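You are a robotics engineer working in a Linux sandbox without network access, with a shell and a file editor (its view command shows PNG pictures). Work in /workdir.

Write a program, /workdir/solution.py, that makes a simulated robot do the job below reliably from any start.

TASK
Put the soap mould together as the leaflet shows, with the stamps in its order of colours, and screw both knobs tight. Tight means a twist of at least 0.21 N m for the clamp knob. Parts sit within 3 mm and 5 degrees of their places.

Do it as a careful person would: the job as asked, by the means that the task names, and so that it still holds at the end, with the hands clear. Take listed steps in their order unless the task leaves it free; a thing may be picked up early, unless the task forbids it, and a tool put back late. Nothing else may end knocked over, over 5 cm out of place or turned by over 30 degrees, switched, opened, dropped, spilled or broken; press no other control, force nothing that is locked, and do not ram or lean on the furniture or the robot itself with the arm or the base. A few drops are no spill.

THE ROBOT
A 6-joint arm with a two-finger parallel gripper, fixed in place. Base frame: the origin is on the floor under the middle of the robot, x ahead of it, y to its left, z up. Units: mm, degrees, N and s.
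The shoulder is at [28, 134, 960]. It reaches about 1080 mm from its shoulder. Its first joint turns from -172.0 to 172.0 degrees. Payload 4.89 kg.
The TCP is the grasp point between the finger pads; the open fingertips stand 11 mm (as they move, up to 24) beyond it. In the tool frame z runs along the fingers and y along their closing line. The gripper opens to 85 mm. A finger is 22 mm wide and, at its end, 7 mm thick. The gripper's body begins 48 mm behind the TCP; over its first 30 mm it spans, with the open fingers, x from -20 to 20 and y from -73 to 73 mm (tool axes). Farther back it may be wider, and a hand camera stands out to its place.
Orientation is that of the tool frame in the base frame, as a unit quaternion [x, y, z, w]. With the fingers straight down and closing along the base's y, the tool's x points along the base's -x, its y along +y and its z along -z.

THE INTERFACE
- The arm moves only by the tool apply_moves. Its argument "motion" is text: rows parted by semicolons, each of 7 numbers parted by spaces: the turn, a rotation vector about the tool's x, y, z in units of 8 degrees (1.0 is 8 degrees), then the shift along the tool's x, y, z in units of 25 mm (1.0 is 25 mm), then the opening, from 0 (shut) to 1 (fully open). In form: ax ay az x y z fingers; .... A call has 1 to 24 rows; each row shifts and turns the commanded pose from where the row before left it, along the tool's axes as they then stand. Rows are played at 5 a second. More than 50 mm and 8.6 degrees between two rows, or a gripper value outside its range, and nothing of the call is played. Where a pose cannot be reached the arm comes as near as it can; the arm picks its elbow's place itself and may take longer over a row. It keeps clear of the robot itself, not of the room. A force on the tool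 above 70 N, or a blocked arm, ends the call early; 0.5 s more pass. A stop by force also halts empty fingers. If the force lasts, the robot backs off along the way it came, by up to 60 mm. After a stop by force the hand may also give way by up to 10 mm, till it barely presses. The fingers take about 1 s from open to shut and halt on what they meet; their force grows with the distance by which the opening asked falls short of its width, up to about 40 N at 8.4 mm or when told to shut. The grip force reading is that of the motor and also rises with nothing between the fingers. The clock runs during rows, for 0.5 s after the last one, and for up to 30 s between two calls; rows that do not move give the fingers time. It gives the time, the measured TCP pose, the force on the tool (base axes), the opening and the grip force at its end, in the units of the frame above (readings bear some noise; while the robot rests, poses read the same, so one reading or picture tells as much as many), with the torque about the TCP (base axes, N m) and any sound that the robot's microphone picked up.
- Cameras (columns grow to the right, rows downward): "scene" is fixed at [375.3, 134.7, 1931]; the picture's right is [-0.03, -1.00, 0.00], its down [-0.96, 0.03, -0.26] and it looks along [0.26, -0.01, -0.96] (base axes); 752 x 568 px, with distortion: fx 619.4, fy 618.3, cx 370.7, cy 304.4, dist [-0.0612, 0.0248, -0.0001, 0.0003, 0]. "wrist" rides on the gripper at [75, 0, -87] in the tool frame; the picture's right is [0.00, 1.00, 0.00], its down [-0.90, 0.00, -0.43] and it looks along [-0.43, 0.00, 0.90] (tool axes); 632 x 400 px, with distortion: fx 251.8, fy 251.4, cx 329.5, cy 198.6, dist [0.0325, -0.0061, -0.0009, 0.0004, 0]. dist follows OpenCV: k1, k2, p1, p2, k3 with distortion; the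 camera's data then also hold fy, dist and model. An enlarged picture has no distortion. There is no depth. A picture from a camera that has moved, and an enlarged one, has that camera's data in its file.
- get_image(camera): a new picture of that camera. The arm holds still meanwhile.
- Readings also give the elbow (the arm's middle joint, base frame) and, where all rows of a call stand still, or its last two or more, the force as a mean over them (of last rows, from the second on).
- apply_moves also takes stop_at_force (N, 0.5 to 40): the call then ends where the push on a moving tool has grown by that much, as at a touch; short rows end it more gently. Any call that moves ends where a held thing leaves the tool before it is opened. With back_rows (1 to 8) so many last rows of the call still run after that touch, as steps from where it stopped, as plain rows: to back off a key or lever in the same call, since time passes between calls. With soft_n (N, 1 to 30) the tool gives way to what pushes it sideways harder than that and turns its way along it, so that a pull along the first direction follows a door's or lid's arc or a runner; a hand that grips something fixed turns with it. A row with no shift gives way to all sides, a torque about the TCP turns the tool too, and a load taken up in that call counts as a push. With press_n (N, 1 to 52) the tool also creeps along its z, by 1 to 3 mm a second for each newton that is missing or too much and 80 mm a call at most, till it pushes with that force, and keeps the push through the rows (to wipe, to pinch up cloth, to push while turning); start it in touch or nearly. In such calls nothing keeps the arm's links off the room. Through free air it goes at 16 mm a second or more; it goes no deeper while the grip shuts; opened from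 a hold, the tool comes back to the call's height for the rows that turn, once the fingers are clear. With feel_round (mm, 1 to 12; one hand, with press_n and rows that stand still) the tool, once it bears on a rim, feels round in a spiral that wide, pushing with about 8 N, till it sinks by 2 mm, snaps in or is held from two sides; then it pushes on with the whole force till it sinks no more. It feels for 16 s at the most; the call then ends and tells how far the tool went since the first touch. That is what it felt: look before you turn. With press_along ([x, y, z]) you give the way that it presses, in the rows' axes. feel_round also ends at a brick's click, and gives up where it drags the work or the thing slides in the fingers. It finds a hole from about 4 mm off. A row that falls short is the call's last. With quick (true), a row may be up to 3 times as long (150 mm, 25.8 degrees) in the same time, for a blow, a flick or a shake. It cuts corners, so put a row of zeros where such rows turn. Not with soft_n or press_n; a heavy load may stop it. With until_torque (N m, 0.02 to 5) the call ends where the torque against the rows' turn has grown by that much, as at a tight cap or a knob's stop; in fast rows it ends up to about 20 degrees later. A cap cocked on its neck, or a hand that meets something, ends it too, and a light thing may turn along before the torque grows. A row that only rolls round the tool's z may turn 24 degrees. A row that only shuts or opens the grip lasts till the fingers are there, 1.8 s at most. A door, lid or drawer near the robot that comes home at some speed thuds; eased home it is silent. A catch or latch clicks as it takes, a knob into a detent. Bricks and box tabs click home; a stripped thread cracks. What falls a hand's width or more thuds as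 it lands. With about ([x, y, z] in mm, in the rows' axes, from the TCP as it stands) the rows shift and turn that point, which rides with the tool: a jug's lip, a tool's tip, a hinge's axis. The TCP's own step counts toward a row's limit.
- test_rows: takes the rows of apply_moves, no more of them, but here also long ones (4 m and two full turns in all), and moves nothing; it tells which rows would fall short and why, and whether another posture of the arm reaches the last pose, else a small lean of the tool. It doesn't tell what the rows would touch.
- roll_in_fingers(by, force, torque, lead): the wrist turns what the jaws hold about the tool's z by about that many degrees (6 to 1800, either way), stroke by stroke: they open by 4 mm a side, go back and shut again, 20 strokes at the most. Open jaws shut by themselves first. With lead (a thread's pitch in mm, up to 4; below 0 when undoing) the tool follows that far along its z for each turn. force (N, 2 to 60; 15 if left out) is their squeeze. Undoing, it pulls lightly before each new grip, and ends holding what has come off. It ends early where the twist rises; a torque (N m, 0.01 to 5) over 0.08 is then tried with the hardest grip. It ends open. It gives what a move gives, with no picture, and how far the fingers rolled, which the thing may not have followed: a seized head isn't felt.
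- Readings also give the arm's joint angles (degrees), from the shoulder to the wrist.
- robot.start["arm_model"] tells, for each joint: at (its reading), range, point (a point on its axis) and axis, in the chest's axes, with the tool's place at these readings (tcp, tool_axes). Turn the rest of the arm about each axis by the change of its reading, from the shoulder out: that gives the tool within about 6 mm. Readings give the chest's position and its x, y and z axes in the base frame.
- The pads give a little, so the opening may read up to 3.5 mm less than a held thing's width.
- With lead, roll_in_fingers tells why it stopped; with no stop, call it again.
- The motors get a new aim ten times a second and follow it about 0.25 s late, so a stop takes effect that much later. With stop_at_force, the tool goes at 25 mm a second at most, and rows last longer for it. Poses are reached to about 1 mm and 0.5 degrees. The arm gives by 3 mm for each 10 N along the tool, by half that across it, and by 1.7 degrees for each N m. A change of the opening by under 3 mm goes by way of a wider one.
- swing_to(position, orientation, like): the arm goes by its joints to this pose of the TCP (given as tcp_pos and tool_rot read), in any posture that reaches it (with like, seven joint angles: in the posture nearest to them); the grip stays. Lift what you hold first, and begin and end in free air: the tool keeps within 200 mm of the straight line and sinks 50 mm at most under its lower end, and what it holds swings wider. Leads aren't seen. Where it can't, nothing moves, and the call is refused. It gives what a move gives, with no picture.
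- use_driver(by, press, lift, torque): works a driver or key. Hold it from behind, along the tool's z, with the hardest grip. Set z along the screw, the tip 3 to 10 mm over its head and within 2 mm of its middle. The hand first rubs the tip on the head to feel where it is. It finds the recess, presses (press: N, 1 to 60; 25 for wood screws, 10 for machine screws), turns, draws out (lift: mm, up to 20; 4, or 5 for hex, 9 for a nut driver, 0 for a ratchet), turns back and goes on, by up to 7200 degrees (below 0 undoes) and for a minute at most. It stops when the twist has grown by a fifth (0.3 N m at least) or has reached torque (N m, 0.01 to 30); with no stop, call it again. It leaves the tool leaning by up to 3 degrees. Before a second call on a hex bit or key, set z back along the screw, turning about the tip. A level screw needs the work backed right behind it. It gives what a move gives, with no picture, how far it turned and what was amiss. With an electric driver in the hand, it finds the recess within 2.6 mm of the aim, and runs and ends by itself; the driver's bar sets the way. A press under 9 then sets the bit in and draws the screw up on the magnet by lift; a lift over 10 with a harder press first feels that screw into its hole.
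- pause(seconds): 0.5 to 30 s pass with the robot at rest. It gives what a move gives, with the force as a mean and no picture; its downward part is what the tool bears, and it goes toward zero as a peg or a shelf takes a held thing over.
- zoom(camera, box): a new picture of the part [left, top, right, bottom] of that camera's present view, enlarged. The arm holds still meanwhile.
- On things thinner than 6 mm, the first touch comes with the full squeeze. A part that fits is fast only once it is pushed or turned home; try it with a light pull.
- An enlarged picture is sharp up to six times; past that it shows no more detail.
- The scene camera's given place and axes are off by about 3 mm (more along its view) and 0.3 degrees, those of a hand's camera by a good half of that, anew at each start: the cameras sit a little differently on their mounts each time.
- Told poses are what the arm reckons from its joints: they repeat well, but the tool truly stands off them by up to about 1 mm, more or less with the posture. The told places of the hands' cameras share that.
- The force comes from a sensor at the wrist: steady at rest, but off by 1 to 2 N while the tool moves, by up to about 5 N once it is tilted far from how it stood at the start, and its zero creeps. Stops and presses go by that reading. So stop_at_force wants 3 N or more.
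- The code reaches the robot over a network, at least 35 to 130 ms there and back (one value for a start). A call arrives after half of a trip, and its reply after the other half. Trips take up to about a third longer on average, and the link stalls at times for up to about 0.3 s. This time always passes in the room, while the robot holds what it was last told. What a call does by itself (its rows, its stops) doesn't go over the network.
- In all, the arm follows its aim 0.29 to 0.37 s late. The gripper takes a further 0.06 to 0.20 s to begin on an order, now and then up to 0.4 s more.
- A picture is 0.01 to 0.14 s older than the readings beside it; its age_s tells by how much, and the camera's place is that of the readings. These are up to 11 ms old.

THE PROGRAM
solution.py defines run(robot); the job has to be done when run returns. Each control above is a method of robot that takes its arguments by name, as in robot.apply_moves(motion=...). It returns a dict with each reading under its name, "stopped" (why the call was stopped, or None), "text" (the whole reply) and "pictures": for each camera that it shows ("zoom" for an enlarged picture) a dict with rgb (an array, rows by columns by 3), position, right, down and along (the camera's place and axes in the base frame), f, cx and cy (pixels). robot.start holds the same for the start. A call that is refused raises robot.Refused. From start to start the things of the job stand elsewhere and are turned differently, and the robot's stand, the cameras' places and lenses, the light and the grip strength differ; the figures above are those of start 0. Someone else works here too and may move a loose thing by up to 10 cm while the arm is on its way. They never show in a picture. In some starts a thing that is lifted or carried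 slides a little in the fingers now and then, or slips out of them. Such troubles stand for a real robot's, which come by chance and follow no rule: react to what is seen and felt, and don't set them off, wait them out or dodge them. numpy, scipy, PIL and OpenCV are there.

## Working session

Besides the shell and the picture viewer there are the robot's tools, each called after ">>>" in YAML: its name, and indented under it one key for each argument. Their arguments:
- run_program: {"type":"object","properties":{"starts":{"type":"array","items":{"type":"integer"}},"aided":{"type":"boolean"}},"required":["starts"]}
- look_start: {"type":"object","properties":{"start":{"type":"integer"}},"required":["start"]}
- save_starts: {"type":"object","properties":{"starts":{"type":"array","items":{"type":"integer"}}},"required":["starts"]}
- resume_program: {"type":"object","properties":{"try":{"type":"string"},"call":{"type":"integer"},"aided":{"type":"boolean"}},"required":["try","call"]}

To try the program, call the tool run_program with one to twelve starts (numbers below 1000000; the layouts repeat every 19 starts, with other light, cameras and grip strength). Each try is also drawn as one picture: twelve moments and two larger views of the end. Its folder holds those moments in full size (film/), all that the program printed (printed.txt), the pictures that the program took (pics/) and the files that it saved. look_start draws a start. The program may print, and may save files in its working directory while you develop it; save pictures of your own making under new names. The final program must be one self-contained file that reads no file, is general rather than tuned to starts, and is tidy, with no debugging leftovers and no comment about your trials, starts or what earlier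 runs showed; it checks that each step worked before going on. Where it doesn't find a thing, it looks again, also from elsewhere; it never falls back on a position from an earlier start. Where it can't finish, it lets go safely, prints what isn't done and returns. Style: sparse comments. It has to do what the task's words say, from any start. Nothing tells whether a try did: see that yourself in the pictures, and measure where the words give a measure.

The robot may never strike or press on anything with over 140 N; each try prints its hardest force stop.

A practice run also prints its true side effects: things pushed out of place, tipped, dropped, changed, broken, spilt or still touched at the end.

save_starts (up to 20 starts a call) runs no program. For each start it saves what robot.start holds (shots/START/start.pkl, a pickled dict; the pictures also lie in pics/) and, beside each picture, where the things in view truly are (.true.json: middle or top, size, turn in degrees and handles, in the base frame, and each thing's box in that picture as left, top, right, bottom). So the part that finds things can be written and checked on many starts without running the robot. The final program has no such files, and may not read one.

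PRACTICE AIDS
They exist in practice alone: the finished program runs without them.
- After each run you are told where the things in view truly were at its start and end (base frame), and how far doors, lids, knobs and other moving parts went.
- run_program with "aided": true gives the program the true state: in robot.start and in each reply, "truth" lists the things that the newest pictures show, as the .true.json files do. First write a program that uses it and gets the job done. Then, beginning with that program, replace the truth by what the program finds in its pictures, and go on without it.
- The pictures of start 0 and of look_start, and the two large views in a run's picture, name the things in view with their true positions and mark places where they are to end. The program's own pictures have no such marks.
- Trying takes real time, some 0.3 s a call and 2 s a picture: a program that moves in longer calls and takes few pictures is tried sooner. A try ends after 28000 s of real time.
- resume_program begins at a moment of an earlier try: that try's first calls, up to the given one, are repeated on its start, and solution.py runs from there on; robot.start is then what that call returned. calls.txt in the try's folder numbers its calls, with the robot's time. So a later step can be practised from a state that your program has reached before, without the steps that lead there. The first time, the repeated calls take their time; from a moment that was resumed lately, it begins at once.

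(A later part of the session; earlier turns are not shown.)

```bash
cd /workdir; cat src/a_geometry.py src/b_kit.py src/c_arm.py
```

```text
"""Assembles the soap mould from its leaflet. Units: mm, degrees, N; poses are 4 x 4 matrices."""
import functools
import itertools

import cv2
import numpy as np
from scipy import ndimage, optimize
from scipy.spatial.transform import Rotation

X, Y, Z = np.eye(3)


class Trouble(Exception):
    """A step went wrong in a way that a new look and a new try may mend."""


# ---------------------------------------------------------------- poses

def unit(v):
    return v / (np.linalg.norm(v, axis=-1, keepdims=True) + 1e-12)


def pose(rotation, position):
    T = np.eye(4)
    T[:3, :3], T[:3, 3] = rotation, position
    return T


def shift(x=0.0, y=0.0, z=0.0):
    return pose(np.eye(3), (x, y, z))


def turn(axis, degrees):
    return pose(cv2.Rodrigues(np.radians(degrees) * np.asarray(axis, float))[0], 0)


def twist(step):
    """The pose of a shift and a rotation vector in degrees."""
    return shift(*step[:3]) @ turn(step[3:], 1)


def inv(T):
    return pose(T[:3, :3].T, -T[:3, :3].T @ T[:3, 3])


def carry(T, points):
    return np.asarray(points, float) @ T[:3, :3].T + T[:3, 3]


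def gap(A, B):
    """Shift and rotation vector from A to B, in A's axes."""
    D = inv(A) @ B
    return np.r_[D[:3, 3], Rotation.from_matrix(D[:3, :3]).as_rotvec(degrees=True)]


def apart(A, B):
    step = gap(A, B)
    return np.linalg.norm(step[:3]), np.linalg.norm(step[3:])


def angle(u, v):
    return np.degrees(np.arccos(np.clip(unit(u) @ unit(v), -1, 1)))


def bearing(v):
    return np.degrees(np.arctan2(v[1], v[0]))


def swing(u, v):
    """The shortest turn that takes direction u to v."""
    axis = np.cross(u, v)
    return turn(unit(axis) if np.linalg.norm(axis) > 1e-9 else X, angle(u, v))


def about(point, T):
    return shift(*point) @ T @ shift(*-np.asarray(point, float))


def raised(T, height):
    return shift(z=height) @ T


def downward(position, heading, pitch=0.0):
    """A tool pose with the fingers down and the camera's side toward the heading."""
    return shift(*position) @ turn(Z, heading) @ turn(X, 180) @ turn(Y, pitch)


class Solid:
    """A box, or a cylinder round its own z."""

    def __init__(self, T, half, disc=False):
        self.T, self.half, self.disc = T, np.asarray(half, float), disc

    def moved(self, T):
        return Solid(T @ self.T, self.half, self.disc)

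    def distance(self, points):
        local = np.abs((points - self.T[:3, 3]) @ self.T[:3, :3])
        if self.disc:
            over = np.stack([np.hypot(local[..., 0], local[..., 1]), local[..., 2]], -1) - self.half[1:]
        else:
            over = local - self.half
        return np.sqrt((np.maximum(over, 0) ** 2).sum(-1)) + np.minimum(over.max(-1), 0)

    def entry(self, start, end, grow=0.0):
        """The share of the way from start to end at which a line enters; over 1 if it does not."""
        local, way = (start - self.T[:3, 3]) @ self.T[:3, :3], (end - start) @ self.T[:3, :3] + 1e-9
        half = self.half * ((0.85, 0.85, 1) if self.disc else 1) + grow
        a, b = (-half - local) / way, (half - local) / way
        enter, leave = np.minimum(a, b).max(-1), np.maximum(a, b).min(-1)
        return np.where((enter < leave) & (leave > 0), enter, np.inf)

    def hides(self, eye, points, grow=0.0):
        return self.entry(eye, points, grow) < 1

    def skin(self, spacing):
        """Points all over the surface."""
        axes = [np.linspace(-h, h, int(np.ceil(2 * h / spacing)) + 1) for h in self.half]
        grid = np.stack(np.meshgrid(*axes, indexing="ij"), -1).reshape(-1, 3)
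        grid = grid[(np.abs(grid) >= self.half - 1e-6).any(1)]
        if self.disc:
            grid[:, :2] *= np.minimum(1, self.half[0] / (np.hypot(*grid[:, :2].T) + 1e-9))[:, None]
        return carry(self.T, grid)


def block(xs, ys, zs, disc=False):
    low, high = np.sort([xs, ys, zs], axis=1).T
    return Solid(shift(*(low + high) / 2), (high - low) / 2, disc)


class Obstacles:
    def __init__(self, solids):
        self.solids = solids
        self.poses, self.halves = np.array([s.T for s in solids]), np.array([s.half for s in solids])

    def room(self, points, radii=0.0):
        """The least distance to some balls, counted up to 30 mm."""
        middle = (points.min(0) + points.max(0)) / 2
        spread = (np.linalg.norm(points - middle, axis=1) + radii).max()
        local = np.einsum("ni,nij->nj", middle - self.poses[:, :3, 3], self.poses[:, :3, :3])
        bounds = np.linalg.norm(np.maximum(np.abs(local) - self.halves, 0), axis=1) - spread
        least = 30.0
        for index in np.argsort(bounds):
            if bounds[index] > least or least < -3:
                break
            least = min(least, (self.solids[index].distance(points) - radii).min())
        return least

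    def ground(self, points, depth=120.0):
        """The height of the first surface under each point."""
        middle, spread = points.mean(0), np.ptp(points, axis=0).max()
        shares = [solid.entry(points, points - depth * Z, -1.2)
                  for solid in self.solids if solid.distance(middle) < spread + depth]
        return points[:, 2] + 1.2 - depth * np.clip(np.min(shares + [np.ones(len(points))], axis=0), 0, 1)


# ---------------------------------------------------------------- the kit
# The mould's frame lies in the middle of the base's top face, x pointing away from the red mark.
# A part's frame lies in its middle, x along its length, z up as it is fitted, slots toward +y.

MAT, TABLE = -18.0, -27.0
MAT_X, MAT_Y = (-238.0, 118.0), (-449.0, 449.0)
TABLE_X, TABLE_Y = (-275.0, 575.0), (-660.0, 660.0)
WALL_TOP = 40.0
STUD_Y, STUD_TOP = 139.0, 68.5
RACK_X, RACK_HEIGHT = (-105, -15), 13.0
RACK_SLOTS = {215: 11, 259: 11, 302: 5, 341: 5, 380: 5, 419: 5}  # places along y and widths
BENCH_HEIGHT = 740.0
HUES = {"green": 125, "blue": 220, "yellow": 47, "pink": 348}
MATERIALS = {  # hue, saturation and value, with the leaflet's paper at 200
    "green": ((105, 155), (0.22, 1), (40, 999)), "blue": ((205, 235), (0.36, 1), (40, 999)),
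    "yellow": ((43, 62), (0.47, 1), (70, 999)), "pink": ((315, 359), (0.17, 0.55), (70, 999)),
    "brown": ((10, 29), (0.17, 0.62), (45, 190)), "wood": ((28, 45), (0.14, 0.55), (115, 999)),
    "white": ((0, 360), (0, 0.14), (150, 999)), "black": ((0, 360), (0, 0.5), (0, 72))}


def edge(a, b, normal_1, normal_2, spacing=4.0):
    """Rows of point, direction and the normals of the two faces that meet there."""
    a, b = np.asarray(a, float), np.asarray(b, float)
    length = np.linalg.norm(b - a)
    margin = min(1.5, 0.3 * length) / length
    share = np.linspace(margin, 1 - margin, max(3, int(length / spacing)))[:, None]
    return np.hstack([a + share * (b - a), np.tile(np.r_[unit(b - a), normal_1, normal_2], (len(share), 1))])


def ring(centre, radius, slopes=(90, 90), count=24, lobes=0.0):
    """A round edge between two faces whose normals rise by these slopes."""
    turns = np.arange(count) * 2 * np.pi / count

    def rim(t):
        return (radius - lobes * (1 + np.cos(8 * t)))[:, None] * np.c_[np.cos(t), np.sin(t), 0 * t]

    along = unit(rim(turns + 1e-3) - rim(turns - 1e-3))
    normals = [np.cos(slope) * np.cross(along, Z) + np.sin(slope) * Z for slope in np.radians(slopes)]
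    return np.hstack([centre + rim(turns), along, *normals])


def marking(xs, ys, spacing=4.0):
    corners = [(xs[i], ys[j], 0) for i, j in ((0, 0), (1, 0), (1, 1), (0, 1))]
    return [edge(a, b, Z, Z, spacing) for a, b in zip(corners, corners[1:] + corners[:1])]


def prism(outline, depth, axes=(X, Y, Z)):
    """The edges of a counter-clockwise outline drawn out along the third axis."""
    u, v, w = axes
    corners = [a * u + b * v for a, b in outline]
    lines = []
    for a, b, c in zip(corners, corners[1:] + corners[:1], corners[2:] + corners[:2]):
        normal, following = unit(np.cross(b - a, w)), unit(np.cross(c - b, w))
        for face in (w, -w):
            lines.append(edge(a + face * depth / 2, b + face * depth / 2, face, normal))
        if np.cross(normal, following) @ w > 0:
            lines.append(edge(b - w * depth / 2, b + w * depth / 2, normal, following))
    return lines


def slotted(length, width, slots, depth, flipped=False):
    """A rectangle with slots, given as (place, width), in its upper side."""
    outline = [(-length / 2, -width / 2), (length / 2, -width / 2), (length / 2, width / 2)]
    for place, size in sorted(slots, reverse=True):
        outline += [(place + size / 2, width / 2), (place + size / 2, width / 2 - depth),
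                    (place - size / 2, width / 2 - depth), (place - size / 2, width / 2)]
    outline.append((-length / 2, width / 2))
    return [(-a, -b) for a, b in outline] if flipped else outline


class Shape:
    def __init__(self, name, size, lines, material, twins=(), disc=False):
        self.name, self.size, self.material = name, np.array(size, float), material
        self.edges = np.vstack(lines)
        self.line = np.concatenate([[i] * len(rows) for i, rows in enumerate(lines)])
        self.twins = [np.eye(4)] + list(twins)  # turns that leave it the same
        self.disc, self.thin = disc, size[1] < 6
        self.solid = Solid(np.eye(4), self.size / 2, disc)


def wall(name, size, slots):
    lines = prism(slotted(size[0], size[1], slots, 4), size[2])
    return Shape(name, size, lines, "wood", [turn(Y, 180)])


def divider(name, length, places, from_below):
    outline = slotted(length, 40, [(place, 4.5) for place in places], 20, from_below)
    return Shape(name, (length, 4, 40), prism(outline, 4, (X, Z, -Y)), "white", [turn(Z, 180)])


def clamp_bar():
    lines = prism(slotted(185.4, 19.5, [(0, 169.5)], 7.5, True), 36, (X, Z, -Y))
    lines += [ring(9.75 * Z, 4.85), ring(-2.25 * Z, 4.85, (-90, -90))]
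    return Shape("clamp bar", (185.4, 36, 19.5), lines, "brown", [turn(Z, 180)])


def stamp(colour):
    lines = [ring(4.5 * Z, 17, (90, 0), 48), ring(-6 * Z, 17, (-90, 0), 48)]
    return Shape(colour + " stamp", (34, 34, 12), lines, colour, [turn(Z, a) for a in range(15, 360, 15)], True)


def knob():
    lines = [ring(9 * s * Z, radius, (90 * s, 90 * s)) for s in (1, -1) for radius in (6.05, 4.3)]
    lines += [ring(z * Z, radius, slopes, 64, 0.96) for z, radius, slopes in (
        (8.9, 14.6, (90, 45)), (7.3, 16, (45, 0)), (-4.7, 16, (0, -45)), (-6.3, 14.6, (-45, -90)))]
    return Shape("knob", (32, 32, 18), lines, "black", [turn(Z, a) for a in range(45, 360, 45)], True)


def mould_base():
    lines = marking((-97.9, 97.9), (-164.8, 164.8), 8) + marking((-97.9, -87.9), (-59.4, 59.4))[:3]
    for x in (-78, 78):
        lines += marking((x - 6.1, x + 6.1), (-155.6, 155.6), 8)
    lines += [ring((x, y, 6.45), 3, count=16) for x, y in PEGS]
    lines += [ring((0, y, STUD_TOP), 3, count=16) for y in (-STUD_Y, STUD_Y)]
    base = Shape("base", (196, 330, 18), lines, "wood")
    base.solid = block((-98, 98), (-165, 165), (MAT, 0))
    return base


def leaflet_pose(x, y, yaw):
    """The leaflet standing with the middle of its foot at x, y; its own x runs to the right, its y up."""
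    return shift(x, y, TABLE + 5) @ turn(Z, yaw - 90) @ turn(X, 60) @ shift(y=148.5)


PEGS = [(x, y) for x in (37, -37) for y in (90, 30, -30, -90)]  # in the leaflet's reading order
SIDE = wall("mould side", (309.4, 12, 45), [(-123, 10.5), (-60, 4.5), (0, 4.5), (60, 4.5), (123, 10.5)])
END = wall("mould end", (151, 10, 40), [(0, 4.5)])
LONG = divider("long divider", 243, (-60, 0, 60), False)
SHORT = divider("short divider", 151, (0,), True)
BAR, KNOB, BASE = clamp_bar(), knob(), mould_base()
STAMPS = {colour: stamp(colour) for colour in HUES}
LEAFLET = Shape("leaflet", (420, 297, 2), marking((-210, 210), (-148.5, 148.5), 10), "white")
LEAFLET_ROOM = block((-290, 290), (-150, 170), (-200, 35)).moved(leaflet_pose(150, 0, 0))  # where the leaflet may stand
KIT = {SIDE: 2, END: 2, LONG: 1, SHORT: 3, BAR: 2, KNOB: 2, **{shape: 2 for shape in STAMPS.values()}}


class Place:
    """Where a part belongs, and how far above that it meets its peg, slot or stud.

    A board goes in corner first: tipping holds its roll and pitch and how far short of the slot's corner it starts.
    """

    def __init__(self, shape, T, mouth, tipping=None):
        self.shape, self.T, self.mouth, self.tipping = shape, T, mouth, tipping


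def places(order):
    """The leaflet's steps, given its order of colours."""
    return ([Place(STAMPS[colour], shift(x, y, 6), 6.5) for colour, (x, y) in zip(order, PEGS)]
            + [Place(SIDE, shift(78 * s, 0, 17.5) @ turn(Z, 90 * s), 5, (8, 1, 1.8, 1.8)) for s in (1, -1)]
            + [Place(END, shift(0, 123 * s, 20) @ turn(Z, 90 + 90 * s), 40, (8, 2, 1.5, 1.8)) for s in (1, -1)]
            + [Place(LONG, shift(0, 0, 20) @ turn(Z, 90), 40, (10, 1.3, 1.5, 1.6))]
            + [Place(SHORT, shift(0, y, 20), 40, (10, 2, 1.5, 1.6)) for y in (0, 60, -60)]
            + [Place(BAR, shift(0, STUD_Y * s, 42.25), STUD_TOP - 40) for s in (1, -1)]
            + [Place(KNOB, shift(0, STUD_Y * s, 61), STUD_TOP - 52) for s in (1, -1)])


def fixtures():
    """What stands fast, in the mould's frame."""
    solids = [block(TABLE_X, TABLE_Y, (TABLE - 60, TABLE)), block(MAT_X, MAT_Y, (TABLE - 5, MAT)), BASE.solid,
              block((TABLE_X[1] + 10, 800), (-800, 800), (-800, 1500))]
    for sign in (-1, 1):
        solids.append(block((-1500, 800), (sign * 672, sign * 900), (-800, 1500)))
        solids.append(block((-4, 4), (sign * STUD_Y - 4, sign * STUD_Y + 4), (0, STUD_TOP), True))
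        solids += [block((x * 74, x * 111), (sign * 140, sign * 178), (MAT, MAT + 10)) for x in (-1, 1)]
    solids += [block((x - 3.5, x + 3.5), (y - 3.5, y + 3.5), (0, 6.5), True) for x, y in PEGS]
    for x, (y, slot), s in itertools.product(RACK_X, RACK_SLOTS.items(), (-1, 1)):
        solids.append(block((x - 8, x + 8), (y + s * slot / 2, y + s * (slot / 2 + 7)), (MAT, MAT + RACK_HEIGHT)))
    return solids


# ---------------------------------------------------------------- the arm

FULL_OPEN = 85.0
ROLL_LIMIT = 167.0
CAMERA_PITCH = 25.5
CAMERA = shift(75, 0, -87) @ turn(Y, -CAMERA_PITCH) @ turn(Z, 90)


def tip_length(opening):
    """How far the fingertips stand beyond the TCP."""
    return np.sqrt(57.5 ** 2 - (opening / 2 - 5.7) ** 2) - 33


def finger_solids(opening):
    tip, inner = tip_length(opening), opening / 2
    solids = [block((-20, 20), (-38, 38), (-100, -54))]
    for s in (-1, 1):
        solids += [block((-11, 11), (s * inner, s * (inner + 7.5)), (tip - 18, tip)),
                   block((-11, 11), (s * inner, s * (inner + 14)), (tip - 37, tip - 18)),
                   block((-16, 16), (s * inner, s * (inner + 32)), (tip - 55, tip - 37)),
                   block((-20, 20), (s * 8, s * max(inner + 33, 54)), (-64, tip - 55)),
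                   block((-14, 14), (s * 30, s * 75), (-96, -56))]
    return solids


@functools.lru_cache(None)
def hand_balls(opening):
    """The fingers and the rest of the hand, each as points and radii in the tool's frame."""
    solids = finger_solids(opening)
    fingers = np.vstack([solid.skin(5) for solid in solids if solid.half[0] < 12])
    links = np.vstack([solid.skin(12) for solid in solids if solid.half[0] >= 12])
    balls = np.array([(0, 0, -105, 45), (0, 0, -140, 45), (0, 0, -175, 45), (81, 0, -100, 26), (55, 0, -118, 17),
                      (-48, 0, -95, 24), (-48, 0, -118, 24)], float)
    return (fingers, 0.0), (links, 2.0), (balls[:, :3], balls[:, 3])


class Arm:
    UPPER, FORE, OFFSET, WRIST, TOOL = 425.0, 392.0, 134.0, 100.0, 242.0

    def __init__(self, robot):
        self.robot = robot
        self.origin = np.add(robot.start["chest position"], robot.start["arm_model"]["point"][0])
        self.opening = FULL_OPEN
        self.read(robot.start)
        self.aim = self.T

    def read(self, reply):
        self.reply = reply
        self.T = pose(Rotation.from_quat(reply["tool_rot"]).as_matrix(), reply["tcp_pos"])
        self.force = np.array(reply.get("mean force", reply["contact_force"]))
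        self.width = reply["gripper_width"]
        return reply

    def posture(self, T):
        """The last joint's angle and the links as balls, or None if T is out of reach."""
        z = T[:3, 2]
        wrist = T[:3, 3] - self.TOOL * z
        offset = wrist - self.origin
        if np.hypot(*offset[:2]) < 260:
            return None
        pan = np.arctan2(offset[1], offset[0]) - np.arcsin(self.OFFSET / np.hypot(*offset[:2]))
        ahead, left = np.array([np.cos(pan), np.sin(pan), 0]), np.array([-np.sin(pan), np.cos(pan), 0])
        if abs(z @ left) > 0.9:
            return None
        outward = unit(np.cross(z, left))
        knuckle = wrist - self.WRIST * outward
        span = knuckle - self.OFFSET * left - self.origin
        length = np.linalg.norm(span)
        if not 190 < length < self.UPPER + self.FORE - 8:
            return None
        lift = np.arctan2(span @ ahead, span[2]) - np.arccos(
            (self.UPPER ** 2 + length ** 2 - self.FORE ** 2) / (2 * self.UPPER * length))
        elbow = self.origin + self.UPPER * (np.sin(lift) * ahead + np.cos(lift) * Z)
        roll = np.degrees(np.arctan2(z @ np.cross(-outward, T[:3, 0]), -outward @ T[:3, 0]))
        links = [(wrist + 60 * z, wrist - 30 * z, 3, 48), (wrist, knuckle - 30 * outward, 3, 48),
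                 (knuckle, self.origin + span - 30 * left, 4, 50), (self.origin + span, elbow, 8, 48),
                 (elbow - 20 * left, elbow + 160 * left, 3, 68)]
        return (roll, np.vstack([np.linspace(a, b, n) for a, b, n, _ in links]),
                np.concatenate([[r] * n for _, _, n, r in links]))

    def reaches(self, T):
        found = self.posture(T)
        return found is not None and abs(found[0]) < ROLL_LIMIT

    def between(self, A, B, stride=45.0, sweep=8.0):
        """Poses from A to B in a straight line, the wrist rolling the way that its joint allows."""
        tilt = swing(A[:3, 2], B[:3, 2])
        lean = gap(np.eye(4), tilt)[3:]
        roll = gap(pose((tilt @ A)[:3, :3], 0), pose(B[:3, :3], 0))[5]
        ends = self.posture(A), self.posture(B)
        if None not in ends:
            travel = ends[1][0] - ends[0][0]
            pan = bearing(B[:3, 3] - self.origin) - bearing(A[:3, 3] - self.origin)
            roll += 360 * round((travel - pan - roll) / 360)
        count = max(np.linalg.norm(B[:3, 3] - A[:3, 3]) / stride, (abs(roll) + np.linalg.norm(lean)) / sweep, 1)
        return [pose((turn(lean, s) @ A @ turn(Z, s * roll))[:3, :3], A[:3, 3] + s * (B[:3, 3] - A[:3, 3]))
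                for s in np.linspace(0, 1, int(np.ceil(count)) + 1)[1:]]

    def play(self, poses, **options):
        """Moves through the poses, one row each. True if nothing ended the move early."""
        for first in range(0, len(poses), 24):
            rows = []
            for T in poses[first:first + 24]:
                step = gap(self.aim, T)
                rows.append(" ".join("%.5f" % v for v in (*step[3:] / 8, *step[:3] / 25, self.opening / FULL_OPEN)))
                self.aim = T
            reply = self.read(self.robot.apply_moves(motion="; ".join(rows), **options))
            if reply["stopped"] or "out of reach" in reply["text"]:
                self.aim = self.T
                return False
        return True

    def move(self, *stops, stride=45.0, rest=0, **options):
        poses, last = [], self.aim
        for T in stops:
            if max(apart(last, T)) > 0.01:
                poses += poses[-1:] + self.between(last, T, stride)
            last = T
        return self.play((poses or [last]) + [last] * rest, **options)

    def travel(self, *stops, rest=0):
        """A move through free air; the reckoned aim is trimmed by the readings before and after it."""
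        self.aim = self.aim @ twist(0.7 * gap(self.aim, self.T))
        return self.move(*stops, rest=rest)

    def settle(self, T, within=0.25):
        """Brings the tool as near to T as it will come. Each try starts higher, as small steps are ignored."""
        self.travel(T, rest=1)
        for _ in range(3):
            error = gap(self.T, T)
            if np.hypot(*error[:2]) < within and abs(error[2]) < 1 and np.abs(error[3:]).max() < 0.2:
                break
            self.aim = self.T
            self.play([raised(T, 3), raised(T, 1.5), T, T])

    def set_fingers(self, opening):
        self.opening = float(np.clip(opening, 0, FULL_OPEN))
        self.play([self.aim])

    def still(self):
        """The force at rest."""
        self.play([self.aim] * 2)
        return self.force
```

```bash
cd /workdir; cat src/d_vision.py src/e_bench.py
```

```text
# ---------------------------------------------------------------- pictures and edge fitting

class View:
    """An enlarged picture from the hand's camera."""

    def __init__(self, picture, eye, opening):
        self.eye, self.opening, self.rgb = eye, opening, picture["rgb"]
        axes = np.array([picture["right"], picture["down"], picture["along"]], float).T
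        self.told = pose(Rotation.from_matrix(axes).as_matrix(), picture["position"])
        self.f, self.centre = picture["f"], np.array([picture["cx"], picture["cy"]])
        self.levels = {}

    @property
    def mount(self):
        """Where the camera would be if it sat just as it should on the hand."""
        return pose(self.eye.bias[:3, :3].T @ self.told[:3, :3], self.told[:3, 3] - self.eye.bias[:3, 3])

    @property
    def T(self):
        return self.mount @ self.eye.error

    @property
    def tool(self):
        return self.mount @ inv(CAMERA)

    def level(self, n):
        if n not in self.levels:
            self.levels[n] = cv2.pyrDown(self.level(n - 1)) if n else self.rgb
        return self.levels[n]

    def project(self, points):
        local = carry(inv(self.T), points)
        return local[..., :2] / np.maximum(local[..., 2:], 1) * self.f + self.centre

    def ray(self, pixel):
        return self.T[:3, :3] @ np.r_[(np.asarray(pixel) - self.centre) / self.f, 1]

    def frames(self, pixels, border=4):
        return ((pixels > border) & (pixels < np.array(self.rgb.shape[1::-1]) - 1 - border)).all(-1)

    def shows(self, points, solids=(), grow=1.0):
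        """Which points lie in the picture with neither the fingers nor the solids before them."""
        seen = self.frames(self.project(points))
        eye, tool = self.T[:3, 3], self.tool
        for solid in [part.moved(tool) for part in finger_solids(self.opening)] + list(solids):
            if seen.any():
                seen[seen] = ~solid.hides(eye, points[seen], grow)
        return seen

    def free(self):
        """A mask of the pixels that the fingers leave free."""
        mask = np.pad(np.ones(np.array(self.rgb.shape[:2]) - 2, np.uint8), 1)
        for solid in finger_solids(self.opening)[1:]:
            if solid.T[2, 3] > -70:
                outline = self.project(carry(self.tool, solid.skin(200)))
                hull = cv2.convexHull(np.clip(outline, -9000, 9000).astype(np.int32))
                cv2.fillConvexPoly(mask, hull, 0)
                cv2.polylines(mask, [hull], True, 0, int(self.f / 40))
        return mask

    def colours(self, points):
        pixels = self.project(points).astype(np.float32)
        grid = pixels.reshape(len(pixels), -1, 2)
        found = cv2.remap(self.rgb, grid[..., 0], grid[..., 1], cv2.INTER_LINEAR)
        return found.reshape(*pixels.shape[:-1], 3).astype(float)


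class Eye:
    """The hand's camera. bias is how its told pose differs from the tool's readings, in the base's axes;
    error is how far it truly sits from its seat on the hand."""

    def __init__(self, robot, arm):
        self.robot, self.arm = robot, arm
        self.lens = robot.start["pictures"]["wrist"]
        self.size = np.array(self.lens["rgb"].shape[1::-1], float)
        self.error, self.bias, self.biases = np.eye(4), np.eye(4), []

    def zoom(self, middle, times):
        half = self.size / times / 2
        middle = np.clip(middle, half, self.size - half)
        reply = self.robot.zoom(camera="wrist", box=[float(v) for v in (*middle - half, *middle + half)])
        view = View(reply["pictures"]["zoom"], self, self.arm.width)
        mount = self.arm.T @ CAMERA
        self.biases.append(np.r_[(view.told - mount)[:3, 3], mount[:3, :3] @ gap(mount, view.told)[3:]])
        self.bias = twist(np.median(self.biases[:200], axis=0))
        return view

    def pixels(self, tool, points):
        local = carry(inv(tool @ CAMERA @ self.error), points)
        flat = local[..., :2] / np.maximum(local[..., 2:], 1)
        spread = (flat ** 2).sum(-1, keepdims=True)
        k1, k2 = self.lens["dist"][:2]
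        warp = 1 + k1 * np.minimum(spread, 2.5) + k2 * np.minimum(spread, 2.5) ** 2
        return flat * warp * self.lens["f"] + (self.lens["cx"], self.lens["cy"])

    def shoot(self, points, least=2.5, most=6.0):
        """As few pictures as hold the points, each enlarged at least so many times."""
        pixels = self.pixels(self.arm.T, points)
        pixels = pixels[((pixels > 0) & (pixels < self.size)).all(1)]
        if not len(pixels):
            return []
        low, high = pixels.min(0) - 7, pixels.max(0) + 7
        counts = np.ceil((high - low) / self.size * least).astype(int)
        cell = (high - low) / counts
        times = min(most, (self.size / cell).min())
        middles = [low + cell * (np.array(index) + 0.5) for index in np.ndindex(*counts)]
        return [self.zoom(m, times) for m in middles if (np.abs(pixels - m) < cell / 2).all(1).any()]

    def panorama(self):
        return [self.zoom(self.size * (u, v), 2.4) for v in (0.21, 0.6) for u in (0.3, 0.7)]


class Trace:
    """The edges of a shape that one view shows, and the picture's contrast across them."""
    STEP = 0.5

    def __init__(self, shape, T, view, solids, lengthwise):
        self.view = view
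        eye = carry(inv(T), view.T[:3, 3])
        sight = unit(eye - shape.edges[:, :3])
        facing = np.maximum((sight * shape.edges[:, 6:9]).sum(1), (sight * shape.edges[:, 9:]).sum(1))
        keep = (facing > 0.07) & (np.abs((sight * shape.edges[:, 3:6]).sum(1)) < 0.93)
        if not lengthwise:
            keep &= np.abs(shape.edges[:, 3]) < 0.9
        if not shape.disc:
            keep &= ~shape.solid.hides(eye, shape.edges[:, :3], -0.4)
        keep[keep] = view.shows(carry(T, shape.edges[keep, :3]), solids, 0.8)
        self.edges, self.line = shape.edges[keep], shape.line[keep]

    def scan(self, T, reach):
        view = self.view
        points = carry(T, self.edges[:, :3])
        self.origin = view.project(points)
        along = unit(view.project(points + self.edges[:, 3:6] @ T[:3, :3].T) - self.origin)
        self.across = along[:, ::-1] * (1, -1)
        self.scale = view.f / np.median(carry(inv(view.T), points)[:, 2])
        self.reach = max(2.0, reach * self.scale)
        level = int(np.clip(np.ceil(np.log2(self.reach / 14)), 0, 3))
        self.grain = 2 ** level
        count = int((self.reach / self.grain + 3) / self.STEP)
        steps = np.arange(-count, count + 1) * self.STEP
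        self.offsets = steps * self.grain
        line = (self.origin / self.grain)[:, None] + steps[:, None] * self.across[:, None]
        profile = 0
        for aside in (-1.2, 0, 1.2):
            grid = (line + aside * along[:, None]).astype(np.float32)
            profile = profile + cv2.remap(view.level(level), grid[..., 0], grid[..., 1], cv2.INTER_CUBIC,
                                          borderMode=cv2.BORDER_REPLICATE) / np.float32(3)
        slope = ndimage.gaussian_filter1d(profile, 0.75 / self.STEP, axis=1, order=1) / self.STEP
        light = ndimage.uniform_filter1d(profile.mean(2), 9, axis=1)
        self.contrast = np.linalg.norm(slope, axis=2) / (light + 40)
        self.strength = self.contrast ** 2 / (self.contrast ** 2 + 0.03 ** 2)

    def match(self):
        """For each sample the offset of the likeliest edge, and its strength."""
        c = self.contrast
        peak = np.zeros(c.shape, bool)
        peak[:, 1:-1] = (c[:, 1:-1] >= c[:, :-2]) & (c[:, 1:-1] > c[:, 2:])
        merit = peak * self.strength * c ** 0.3 * np.exp(-(self.offsets / self.reach) ** 2)
        best = np.clip(merit.argmax(1), 1, c.shape[1] - 2)
        rows = np.arange(len(best))
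        before, at, after = c[rows, best - 1], c[rows, best], c[rows, best + 1]
        fine = np.clip((before - after) / (2 * (before - 2 * at + after) - 1e-9), -1, 1)
        return self.offsets[best] + fine * self.STEP * self.grain, self.strength[rows, best] * peak[rows, best]

    def slopes(self, T):
        """Pixels across each edge for a step of the part (six numbers) and of the camera (six more)."""
        to_camera = inv(self.view.T) @ T
        local = carry(to_camera, self.edges[:, :3])
        sideways = -(self.across * local[:, :2]).sum(1) / local[:, 2]
        push = np.c_[self.across, sideways] * self.view.f / local[:, 2:]
        own = push @ to_camera[:3, :3]
        return np.hstack([own, np.radians(np.cross(self.edges[:, :3], own)), -push, -np.radians(np.cross(local, push))])


def traces_of(shape, T, views, solids, lengthwise=True):
    near = [s for s in solids if s.distance(T[:3, 3]) < shape.size.max() / 2 + 120
            and (s.T[2, 3] + np.abs(s.T[2, :3]) @ s.half > T[2, 3] - shape.size.min() / 2 + 2)]
    traces = [Trace(shape, T, view, near, lengthwise) for view in views
              if view.frames(view.project(carry(T, shape.edges[::7, :3]))).any()]
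    return [trace for trace in traces if len(trace.edges) > (5 if lengthwise else 1)]


def slide(traces, T, moves, reach):
    """Of some small steps of the part, the one that lays most of its edges on contrast."""
    total = np.zeros(len(moves))
    for trace in traces:
        trace.scan(T, reach)
        index = np.rint((trace.slopes(T)[:, :6] @ moves.T - trace.offsets[0]) / (trace.STEP * trace.grain))
        inside = (index >= 0) & (index < len(trace.offsets))
        merit = trace.strength * np.minimum(trace.contrast / 0.15, 1) ** 0.5
        found = np.take_along_axis(merit, np.where(inside, index, 0).astype(int), 1) * inside
        total += (found / np.sqrt(np.bincount(trace.line)[trace.line])[:, None]).sum(0)
    return moves[np.argmax(total - 1e-3 * np.linalg.norm(moves, axis=1))]


def tally(traces, T):
    """How much edge the pictures bear out, and how much is in sight; short edges count for more than their length."""
    found = total = 0.0
    for trace in traces:
        trace.scan(T, 0.8)
        offset, strength = trace.match()
        hits = np.minimum(strength / 0.5, 1) * (np.abs(offset) < np.hypot(1.2, 0.5 * trace.scale))
        weights = 1 / np.sqrt(np.bincount(trace.line)[trace.line])
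        found, total = found + hits @ weights, total + weights.sum()
    return found, total


def fit(shape, T, views, solids=(), slack=(3, 3, 1, 1, 1, 2), search=0.0, reaches=(2, 1.2, 0.7, 0.5), eye=None):
    """Lays a shape's edges on those in the views. Gives its pose and the share of them that is borne out.

    slack is how far the pose may be from T, along and round its own axes; search is the radius of a first
    search over the table; with eye, that camera's error is fitted too.
    """
    traces = traces_of(shape, T, views, solids)
    if not traces:
        return T, 0.0
    if search:
        span = np.linspace(-search, search, 2 * int(min(search / 0.6, 12)) + 1)
        moves = np.array([(x, y, 0) for x in span for y in span]) @ T[:3, :3]
        T = T @ twist(slide(traces, T, np.hstack([moves, 0 * moves]), 1.3 * search))
        traces = traces_of(shape, T, views, solids) or traces
    guess, count = T, 12 if eye else 6
    stiffness = 1 / np.r_[slack, 2, 2, 2, 0.3, 0.3, 0.3][:count] ** 2
    for reach in reaches:
        slopes, offsets, weights, widths = [], [], [], []
        for trace in traces:
            trace.scan(T, reach)
            offset, strength = trace.match()
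            noise = np.hypot(0.5 * trace.grain, 0.12 * trace.scale)
            slopes.append(trace.slopes(T)[:, :count] / noise)
            offsets.append(offset / noise)
            weights.append(strength ** 2 / np.sqrt(np.bincount(trace.line)[trace.line]))
            widths.append(np.full(len(offset), max(1.0, 0.25 * trace.reach / noise)))
        slopes, offsets, weights, widths = map(np.concatenate, (slopes, offsets, weights, widths))
        drift = np.r_[gap(guess, T), gap(np.eye(4), eye.error) if eye else []]
        step = np.zeros(count)
        for loosen in (3, 2, 1.4, 1, 1):
            trust = weights / (1 + ((offsets - slopes @ step) / (widths * loosen)) ** 2) ** 2
            step = np.linalg.solve(slopes.T @ (slopes * trust[:, None]) + np.diag(stiffness),
                                   slopes.T @ (trust * offsets) - stiffness * drift)
        T = T @ twist(step[:6])
        if eye:
            eye.error = eye.error @ twist(step[6:])
    found, total = tally(traces, T)
    return T, (found + 1.5) / (total + 3)


# ---------------------------------------------------------------- the bench and the ways across it

class Part:
    def __init__(self, shape, T):
        self.shape, self.T = shape, T
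        self.fitted, self.tight, self.failures = False, False, 0

    @property
    def solid(self):
        return self.shape.solid.moved(self.T)


def floor_at(point):
    """The height of what lies under a point of the mould's frame."""
    if abs(point[0]) < BASE.size[0] / 2 and abs(point[1]) < BASE.size[1] / 2:
        return 0.0
    return MAT if MAT_X[0] < point[0] < MAT_X[1] and MAT_Y[0] < point[1] < MAT_Y[1] else TABLE


class Bench:
    """What is known to stand within reach."""

    def __init__(self, arm):
        self.arm = arm
        self.mould = self.frame = self.leaflet = self.held = self.hold = None
        self.fixed = [block((300, 1400), (-900, 1100), (0, BENCH_HEIGHT + 100))]
        self.parts, self.gone = [], []

    def set_mould(self, T):
        self.mould = T
        self.frame = shift(*T[:3, 3]) @ turn(Z, bearing(T[:3, 0]))
        self.fixed = [solid.moved(self.frame) for solid in fixtures()]
        self.fixed.append(self.leaflet or LEAFLET_ROOM.moved(self.frame))

    def set_leaflet(self, T):
        self.fixed[-1] = self.leaflet = block((-214, 214), (-155, 152), (-130, 3)).moved(T)

    def local(self, points):
        return carry(inv(self.frame), points)

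    def missing(self, shape):
        return KIT[shape] - sum(part.shape is shape for part in self.parts)

    def forget(self, part):
        self.parts.remove(part)
        self.gone.append(part)

    def solids(self, *without):
        return self.fixed + [part.solid for part in self.parts if part not in without and part is not self.held]

    def room(self, T, obstacles, opening, load=None):
        """How much room the hand, its load and the arm have with the tool at T."""
        posture = self.arm.posture(T)
        if posture is None or abs(posture[0]) > ROLL_LIMIT:
            return -np.inf
        groups = hand_balls(round(opening)) + ((load,) if load else ())
        least = 30.0
        for points, radii in groups:
            least = min(least, obstacles.room(carry(T, points), radii))
            if least < -3:
                return least
        return min(least, obstacles.room(posture[1], posture[2] + 12))

    def route(self, goal):
        """The corners of the lowest clear way from the tool's place to the goal, if there is one."""
        arm, obstacles = self.arm, Obstacles(self.solids())
        opening = max(arm.width, arm.opening)
        load = loose_load = None
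        if self.held:
            points = carry(self.hold, self.held.shape.solid.skin(6))
            load, loose_load = (points, 0.0), (points, 0.12 * np.linalg.norm(points, axis=1))

        def clear(A, B, margin):
            return all(self.room(T, obstacles, opening, loose_load if margin > 8 else load) > margin
                       for T in arm.between(A, B, 14))

        start = arm.aim
        tight = [min(self.room(T, obstacles, opening, load), 8) - 1.5 for T in (start, goal)]
        low = max(start[2, 3], goal[2, 3])
        if min(tight) > 6 and clear(start, goal, 20):
            return [goal]
        for pull, detour in ((0, False), (0.7, False), (0, True), (0.7, True)):
            for lift in (0, 12, 25, 40, 60, 85, 120, 170, 230):
                corners = []
                for T in (start, goal):
                    rise = low + lift - T[2, 3]
                    corners.append(shift(*(rise * Z + pull * rise * unit((arm.origin - T[:3, 3]) * (1, 1, 0)))) @ T)
                if detour:
                    corners.insert(1, downward((550, 180, low + lift), 190))
                if (all(clear(A, B, 11) for A, B in zip(corners, corners[1:]))
                        and clear(start, corners[0], tight[0]) and clear(corners[-1], goal, tight[1])):
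                    return corners + [goal]
        return None

    def go(self, goal, rest=1):
        arm, corners = self.arm, self.route(goal)
        if not corners and self.room(arm.T, Obstacles(self.solids()), arm.width) < 12:
            inward = unit((arm.origin - arm.T[:3, 3]) * (1, 1, 0)) * (not arm.reaches(raised(arm.T, 40)))
            arm.move(shift(*40 * (Z + inward)) @ arm.T, stride=10, stop_at_force=15, rest=1)
            corners = self.route(goal)
        if not corners:
            raise Trouble("there is no clear way for the hand")
        if not arm.travel(*corners, rest=rest):
            raise Trouble("the move ended early: %s" % (arm.reply["stopped"] or "out of reach"))

    def vantage(self, target, distance, lean, around=0.0, above=12.0):
        """A clear tool pose from which the camera sees the target at this distance and lean from upright.

        around is the side that it looks from, 0 being the robot's; above is the sight line's angle to the fingers.
        """
        obstacles = Obstacles(self.solids())
        toward = bearing(self.arm.origin - target) % 360
        wanted = (turn(Z, toward + around) @ turn(Y, lean))[:3, 2]
        spare = (turn(Z, toward) @ turn(Y, 55))[:3, 2]
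        for share, stretch, heading in itertools.product(np.linspace(0, 1, 11), (1, 1.25), (0, -35, 35)):
            away = unit(wanted + share * (spare - wanted))
            T = downward((0, 0, 0), toward + heading)
            T = swing((T @ turn(Y, -above))[:3, 2], -away) @ T
            T = shift(*(target + stretch * distance * away - carry(T, CAMERA[:3, 3]))) @ T
            if self.room(T, obstacles, self.arm.opening) > 18:
                return T
        raise Trouble("there is no clear place to look from")
```

```bash
cd /workdir; cat src/f_find.py
```

```text
# ---------------------------------------------------------------- finding things

class Mosaic:
    """The pictures from one place, laid out on a level plane; rows run along its x, columns along its y."""

    def __init__(self, views, frame, xs, ys, grain=1.0):
        self.plane = frame @ shift(xs[0], ys[0]) @ np.diag([grain, grain, 1, 1])
        size = int((ys[1] - ys[0]) / grain), int((xs[1] - xs[0]) / grain)
        total, weight = np.zeros(size[::-1] + (3,), np.float32), np.zeros(size[::-1], np.float32)
        for view in views:
            plane = inv(view.T) @ self.plane
            lens = np.array([[view.f, 0, view.centre[0]], [0, view.f, view.centre[1]], [0, 0, 1]])
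            warp = functools.partial(cv2.warpPerspective, M=lens @ plane[:3, [1, 0, 3]], dsize=size,
                                     flags=cv2.INTER_LINEAR | cv2.WARP_INVERSE_MAP)
            ahead = np.add.outer(plane[2, 0] * np.arange(size[1]), plane[2, 1] * np.arange(size[0])) + plane[2, 3] > 0
            share = warp(cv2.distanceTransform(view.free(), cv2.DIST_L1, 3)) * ahead
            blur = max(0.1, 0.4 * grain * view.f / abs(carry(inv(frame), view.T[:3, 3])[2]))
            total += warp(cv2.GaussianBlur(view.rgb, (0, 0), blur)) * share[..., None]
            weight += share
        self.valid = weight > 1
        self.rgb = np.rint(total / np.maximum(weight, 1e-3)[..., None]).astype(np.uint8)

    def place(self, pixel):
        return carry(self.plane, (*pixel, 0))

    def edge_field(self):
        """Each pixel's edge as a vector at twice its normal's angle, at most 1 long."""
        logs = np.log(self.rgb + np.float32(25))
        down, across = (cv2.Scharr(logs, cv2.CV_32F, dx, 1 - dx, scale=1 / 32) for dx in (0, 1))
        field = np.dstack([(down ** 2 - across ** 2).sum(2), 2 * (down * across).sum(2)])
        inside = cv2.erode(self.valid.astype(np.uint8), np.ones((3, 3)))
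        return field * (inside / (np.linalg.norm(field, axis=2) + 0.06 ** 2))[..., None]


def hsv(rgb):
    """Hue in degrees, saturation and value."""
    rgb = np.asarray(rgb, np.float32)
    return np.moveaxis(cv2.cvtColor(rgb.reshape(-1, 1, 3) + 1, cv2.COLOR_RGB2HSV).reshape(rgb.shape), -1, 0)


def patches(mask, least):
    """The pixels of each connected patch."""
    labels, _ = ndimage.label(cv2.morphologyEx(mask.astype(np.uint8), cv2.MORPH_OPEN, np.ones((3, 3))))
    found = [np.argwhere(labels[box] == n + 1) + (box[0].start, box[1].start)
             for n, box in enumerate(ndimage.find_objects(labels))]
    return [pixels for pixels in found if len(pixels) >= least]


def find_base(views):
    """The base's pose, by its red mark."""
    mosaic = Mosaic(views, shift(z=BENCH_HEIGHT - TABLE), (250, 1100), (-450, 900))
    hue, saturation, _ = hsv(mosaic.rgb)
    for pixels in patches(mosaic.valid & (np.abs((hue + 182) % 360 - 180) < 16) & (saturation > 0.35), 500):
        middle = pixels.mean(0)
        spread, axes = np.linalg.eigh(np.cov(pixels.T))
        width, length = np.sqrt(12 * spread)
        if width < 16 and 100 < length < 135:
            place = mosaic.place(middle)
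            T = shift(*place) @ turn(Z, bearing(axes[:, 0] * np.sign(axes[:, 0] @ place[:2]))) @ shift(x=93)
            T, backing = fit(BASE, T, views, slack=(6, 6, 6, 0.3, 0.3, 2), search=8, reaches=(5, 3, 2, 1))
            if backing > 0.5:
                return T
    return None


def find_leaflet(view, frame):
    """The leaflet's pose, by its pale margin against the table."""
    logs = np.log(view.rgb + np.float32(10))
    pale = cv2.GaussianBlur(logs[..., 2] - logs[..., 0], (0, 0), 1.5)
    rim, outward = [], []
    for x in np.linspace(-200, 200, 16):
        rim, outward = rim + [(x, -148.5, 0)], outward + [-Y]
    for y, side in itertools.product(np.linspace(-140, 20, 10), (-1, 1)):
        rim, outward = rim + [(210 * side, y, 0)], outward + [side * X]
    places = np.array([(x, y, 0) for x in range(100, 300, 4) for y in range(-140, 140, 4)], float)
    best = -np.inf, None
    for yaw in np.arange(-24, 24, 1.5):
        lead = 0
        for step in (-10, 8):
            points = carry(leaflet_pose(0, 0, yaw), np.add(rim, step * np.array(outward))) + places[:, None]
            pixels = view.project(carry(frame, points)).astype(np.float32)
            lead = lead - np.sign(step) * cv2.remap(pale, pixels[..., 0], pixels[..., 1], cv2.INTER_LINEAR,
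                                                    borderMode=cv2.BORDER_REPLICATE).mean(1)
        if lead.max() > best[0]:
            best = lead.max(), frame @ leaflet_pose(*places[lead.argmax(), :2], yaw)
    T, backing = fit(LEAFLET, best[1], [view], slack=(6, 6, 6, 1, 2, 2), reaches=(7, 4, 2.5, 1.5))
    return T if backing > 0.5 else None


def read_plan(view, leaflet):
    """The paper's colour, and the stamps' colours peg by peg, from the panel that shows the mould from above."""
    xs, ys = np.arange(10, 195, 0.5), np.arange(-62, -140, -0.5)
    panel = view.colours(carry(leaflet, np.stack(np.broadcast_arrays(xs, ys[:, None], 0), -1)))
    white = np.percentile(panel, 80, axis=(0, 1))
    hue, saturation, value = hsv(panel / white * 200)
    found = patches(ndimage.binary_fill_holes((saturation > 0.3) & (value > 25)), 8000)
    if len(found) != 1:
        return None
    low, high = np.percentile(found[0], [0.5, 99.5], axis=0)
    red = found[0][(np.abs((hue + 182) % 360 - 180) < 12)[tuple(found[0].T)] & (saturation > 0.55)[tuple(found[0].T)]]
    if len(red) < 100:
        return None
    way = np.sign(np.median(red[:, 0]) - (low + high)[0] / 2)
    hues = []
    for peg in PEGS:
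        row, column = np.rint((low + high) / 2 - way * (high - low) * peg / BASE.size[:2]).astype(int)
        hues.append(hsv(np.mean(panel[row - 5:row + 6, column - 5:column + 6] / white * 200, axis=(0, 1)))[0])
    order = [min(HUES, key=lambda colour: abs((h - HUES[colour] + 180) % 360 - 180)) for h in hues]
    return (white, order) if all(order.count(colour) == KIT[STAMPS[colour]] for colour in HUES) else None


def looks_like(material, rgb):
    hue, saturation, value = hsv(rgb)
    (h0, h1), (s0, s1), (v0, v1) = MATERIALS[material]
    return ((hue - h0) % 360 <= h1 - h0) & (s0 <= saturation) & (saturation <= s1) & (v0 <= value) & (value <= v1)


class Layer:
    """The table as the pictures from several places show it at one height: what lies at that height agrees."""
    GRAIN = 1.5

    def __init__(self, stations, frame, xs, ys, white):
        self.frame = frame
        self.mosaics = [Mosaic(views, frame, xs, ys, self.GRAIN) for views in stations]
        self.count = np.maximum(sum(mosaic.valid.astype(np.float32) for mosaic in self.mosaics), 1)
        self.edges = sum(mosaic.edge_field() for mosaic in self.mosaics) / self.count[..., None]
        self.white = white

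    def share(self, material):
        return sum(looks_like(material, m.rgb * (200 / self.white)) * m.valid / self.count for m in self.mosaics)

    def lines(self):
        """The middles and directions of the straight edges."""
        ends = [cv2.createLineSegmentDetector().detect(m.rgb[..., 0].copy())[0] for m in self.mosaics]
        ends = np.vstack([np.zeros((0, 4))] + [e.reshape(-1, 4) for e in ends if e is not None])[:, ::-1]
        lines = []
        for a, b in sorted(ends.reshape(-1, 2, 2), key=lambda ab: -np.linalg.norm(ab[0] - ab[1])):
            if np.linalg.norm(b - a) * self.GRAIN > 35 and not any(
                    np.linalg.norm((a + b) / 2 - middle) < 40 and np.abs(np.array([a - middle, b - middle]) @ across).max() < 1.2
                    for middle, _, across in lines):
                along = unit(b - a)
                lines.append(((a + b) / 2, along, np.array([-along[1], along[0]])))
        return lines

    def discs(self, shape):
        """Scores and places of round patches of the shape's colour."""
        radius = np.hypot(*np.mgrid[-20:21, -20:21]) * self.GRAIN / (shape.size[0] / 2)
        core, rim = (radius > 0.4) & (radius < 0.9), (radius > 1.3) & (radius < 1.7)
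        score = cv2.filter2D(self.share(shape.material), -1, core / core.sum() - rim / rim.sum())
        peaks = np.argwhere((score > 0.25) & (score == ndimage.maximum_filter(score, 21)))
        return [(score[tuple(peak)], shift(*self.mosaics[0].place(peak))) for peak in peaks]

    def rectangles(self, material, length, width):
        """Scores and poses of level rectangles of this size and colour."""
        long, short = round(length / self.GRAIN), round(width / self.GRAIN)
        maps = np.dstack([self.edges, self.share(material)]).astype(np.float32)
        size = np.array([long + 50, short + 6])
        found = []
        for middle, along, across in self.lines:
            origin = middle - size[0] * along - size[1] * across
            strip = cv2.warpAffine(maps, np.c_[across, along, origin][::-1], 2 * size[::-1],
                                   flags=cv2.INTER_LINEAR | cv2.WARP_INVERSE_MAP)
            crosswise = strip[..., :2] @ (along[0] ** 2 - along[1] ** 2, 2 * along[0] * along[1])
            flanks = np.maximum(cv2.blur(-crosswise, (1, long)), 0)
            heads = np.maximum(cv2.blur(crosswise, (short, 2)), 0) + 0.1
            colour = cv2.blur(strip[..., 2], (max(short - 2, 1), long))
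            score = np.minimum(colour / 0.6, 1) * np.cbrt(
                np.roll(flanks, short // 2, 1) * np.roll(flanks, short // 2 - short, 1)
                * np.sqrt(np.roll(heads, long // 2, 0) * np.roll(heads, long // 2 - long, 0)))
            score = score[long // 2:-long // 2, short // 2:-short // 2]
            peak = np.unravel_index(score.argmax(), score.shape)
            if score[peak] > 0.25:
                place = self.mosaics[0].place(origin + (peak[0] + long // 2) * along + (peak[1] + short // 2) * across)
                found.append((score[peak], pose((self.frame @ turn(Z, bearing(along)))[:3, :3], place)))
        return found


def upward(T):
    """Which of a part's axes is nearest to upright."""
    return int(np.abs(T[2, :3]).argmax())


def colour_match(shape, T, views, solids, white):
    """The share of the part's upper face that has its colour."""
    up = upward(T)
    grid = np.array(list(itertools.product((-0.8, -0.45, 0.45, 0.8), repeat=3))) * shape.size / 2
    if shape.disc:
        grid[:, :2] *= 0.8 if up == 2 else 0.5
    grid[:, up] = np.sign(T[2, up]) * shape.size[up] / 2
    points = carry(T, grid)
    near = [solid for solid in solids if solid.distance(T[:3, 3]) < shape.size.max() / 2 + 120]
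    seen = [points[view.shows(points, near, -0.5)] for view in views]
    colours = [view.colours(some) for view, some in zip(views, seen) if len(some)]
    return looks_like(shape.material, np.vstack(colours) * (200 / white)).mean() if colours else 0.5


def rest_poses(shape, T, solids):
    """The ways that a part could lie at about T, level or leaning on what is under it."""
    obstacles, up = Obstacles(solids), upward(T)
    level = pose((swing(T[:3, up] * np.sign(T[2, up]), Z) @ T)[:3, :3], T[:3, 3])
    foot = shape.solid.skin(max(2.5, shape.size.max() / 60)) @ level[:3, :3].T
    foot = foot[foot[:, 2] < foot[:, 2].min() + 0.01] * (1, 1, 0)
    found = []
    for nudge in (0 * X, 5 * X, -5 * X, 5 * Y, -5 * Y):
        heights = obstacles.ground(T[:3, 3] + nudge + foot + (shape.size[up] / 2 + 8) * Z)
        plane = optimize.linprog([0, 0, 1], -foot - Z, -heights, bounds=(None, None)).x
        if plane is not None:
            normal = unit(np.r_[-plane[:2], 1])
            rest = pose((swing(Z, normal) @ level)[:3, :3], (*T[:2, 3], plane[2] + shape.size[up] / 2 / normal[2]))
            if abs(rest[2, 3] - T[2, 3]) < 11 and all(np.any(np.array(apart(rest, old)) > (2, 2.5)) for old in found):
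                found.append(rest)
    return found


class Sighting:
    """Some views of one part."""

    def __init__(self, shape, views, solids, white):
        self.shape, self.views, self.solids, self.white = shape, views, solids, white

    def fit(self, T, slack, reaches=(1.8, 1.2, 0.7, 0.5), search=0.0):
        """The pose near T that fits best, and how sure it is by edges and colour."""
        T, backing = fit(self.shape, T, self.views, self.solids, slack, search, reaches)
        return T, backing * min(1, 0.3 + colour_match(self.shape, T, self.views, self.solids, self.white) / 0.8)

    def best(self, fits):
        return max(fits, key=lambda found: found[1] + 0.06 * self.shape.disc * found[0][2, 2])

    def held(self, hold):
        """How a part that sat like this sits in the fingers now, and how sure that is."""
        shape, tool, across = self.shape, self.views[0].tool, np.abs(hold[1, :3]) > 0.7

        def refit(guess, give, spin, reaches=(1.5, 1, 0.6, 0.5)):
            slack = np.r_[np.where(across, 0.5, give), np.where(across, spin, 0.5)]
            return fit(shape, guess, self.views, self.solids, slack, 0, reaches)

        T, sureness = refit(tool @ hold, 0.1, 0.1, (2.5, 1.5, 0.8, 0.5))
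        down = tool[:3, :3] @ unit(tool[2, :3] * (-1, 0, -1))
        level = np.cross(down, tool[:3, 1])
        marks = traces_of(shape, T, self.views, self.solids, lengthwise=shape.disc)

        def merit(guess):
            way, turned = (guess - T)[:3, 3], apart(guess, T)[1] / (8 if shape.disc else 1)
            doubt = 0.3 * min(abs(way @ level), 4) ** 2 + min(0.3 * abs(way @ down), 1) + 0.5 * min(turned, 2) ** 2
            return tally(marks, guess)[0] - doubt

        guesses = [shift(*aside * level + drop * down) @ T
                   for aside, drop in itertools.product(np.arange(-3, 3.1, 0.75), range(-6, 19))]
        if shape.disc and refit(max(guesses, key=merit), 1, 3)[1] < 0.85:
            guesses += [refit(tool @ shift(x, 0, z) @ about(15 * Z, turn(Y, pitch)) @ hold, 4, 5, (2.5, 1.2))[0]
                        for x, z, pitch in itertools.product((-6, 0, 6), (-4, 0, 4, 8), range(-32, 33, 8))]
        fits = [refit(guess, 0.8, 3 if shape.disc else 0.5) for guess in sorted(guesses, key=merit)[-5:] + [T]]
        T, sureness = max(fits, key=lambda found: merit(found[0]))
        return inv(tool) @ T, sureness

    def recognise(self, T, search):
        """Like fit, for a part that lies loose and may be tilted or either way up."""
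        shape = self.shape
        slack = (4, 4, 3, 6, 6, 10) if shape.disc else (4, 4, 3, 3, 3, 3)
        T, _ = self.best(self.fit(guess, slack, reaches, radius) for guess in [T] + rest_poses(shape, T, self.solids)
                         for radius, reaches in ((0, (1.8, 1.2, 0.7)), (search, (3, 2, 1.2, 0.7))))
        spins = [turn(Z, yaw) for yaw in ((0, 15, 30) if shape is KNOB else (0,))]
        T, sureness = self.best(self.fit(T @ flip @ spin, (2, 2, 2, 2, 2, 8))
                                for flip in (np.eye(4), turn(X, 180)) for spin in spins)
        resting = [self.fit(guess, (1, 1, 0.5, 0.5, 0.5, 2)) for guess in rest_poses(shape, T, self.solids)]
        return max([(T, sureness - 0.03)] + resting, key=lambda found: found[1])


def take_stock(stations, bench, xs, ys, white, heights):
    """Adds to the bench's list the missing parts that lie on this stretch of the table, at one of these heights."""
    views = sum(stations, [])
    layer = functools.lru_cache(6)(lambda z: Layer(stations, bench.frame @ shift(z=z), xs, ys, white))

    def hints(shape):
        if shape.disc:
            return [hint for z in {15 * round((z + 6) / 15) for z in heights} for hint in layer(z).discs(shape)]
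        return [(score, T @ shift(z=-shape.size[up] / 2) @ turn(X, 90 * (2 - up)))
                for up in (2, 1) for z in {5 * round((z + shape.size[up]) / 5) for z in heights}
                for score, T in layer(z).rectangles(shape.material, shape.size[0], shape.size[3 - up])]

    def taken(shape, T):
        core = carry(T, np.outer(np.linspace(-0.3, 0.3, 9), X) * shape.size)
        inside = [part.solid.distance(core) < shape.size.min() / 2 for part in bench.parts]
        inside += [bench.leaflet.distance(core) < 6, BASE.solid.distance(bench.local(core)) < 0]
        return (np.any(inside, axis=0).mean() > 0.5 or abs(bench.local(T[:3, 3])[1]) > TABLE_Y[1] - 10
                or sum(part.shape is shape and apart(part.T, T)[0] < 12 for part in bench.gone) > 1)

    for shape in sorted(KIT, key=lambda shape: -shape.size[0]):
        tried, found = [], []
        sighting = Sighting(shape, views, bench.solids(), white)
        for score, T in sorted(hints(shape) if bench.missing(shape) else [], key=lambda hint: -hint[0]):
            if len(tried) < 2 + 2 * bench.missing(shape) and all(apart(T, old)[0] > 12 for old in tried) and not taken(shape, T):
                tried.append(T)
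                T, sureness = sighting.recognise(T, 4)
                found.append((score + sureness, T))
        for merit, T in sorted(found, key=lambda pair: -pair[0]):
            if merit > 1.05 and bench.missing(shape) and not taken(shape, T):
                bench.parts.append(Part(shape, T))
```

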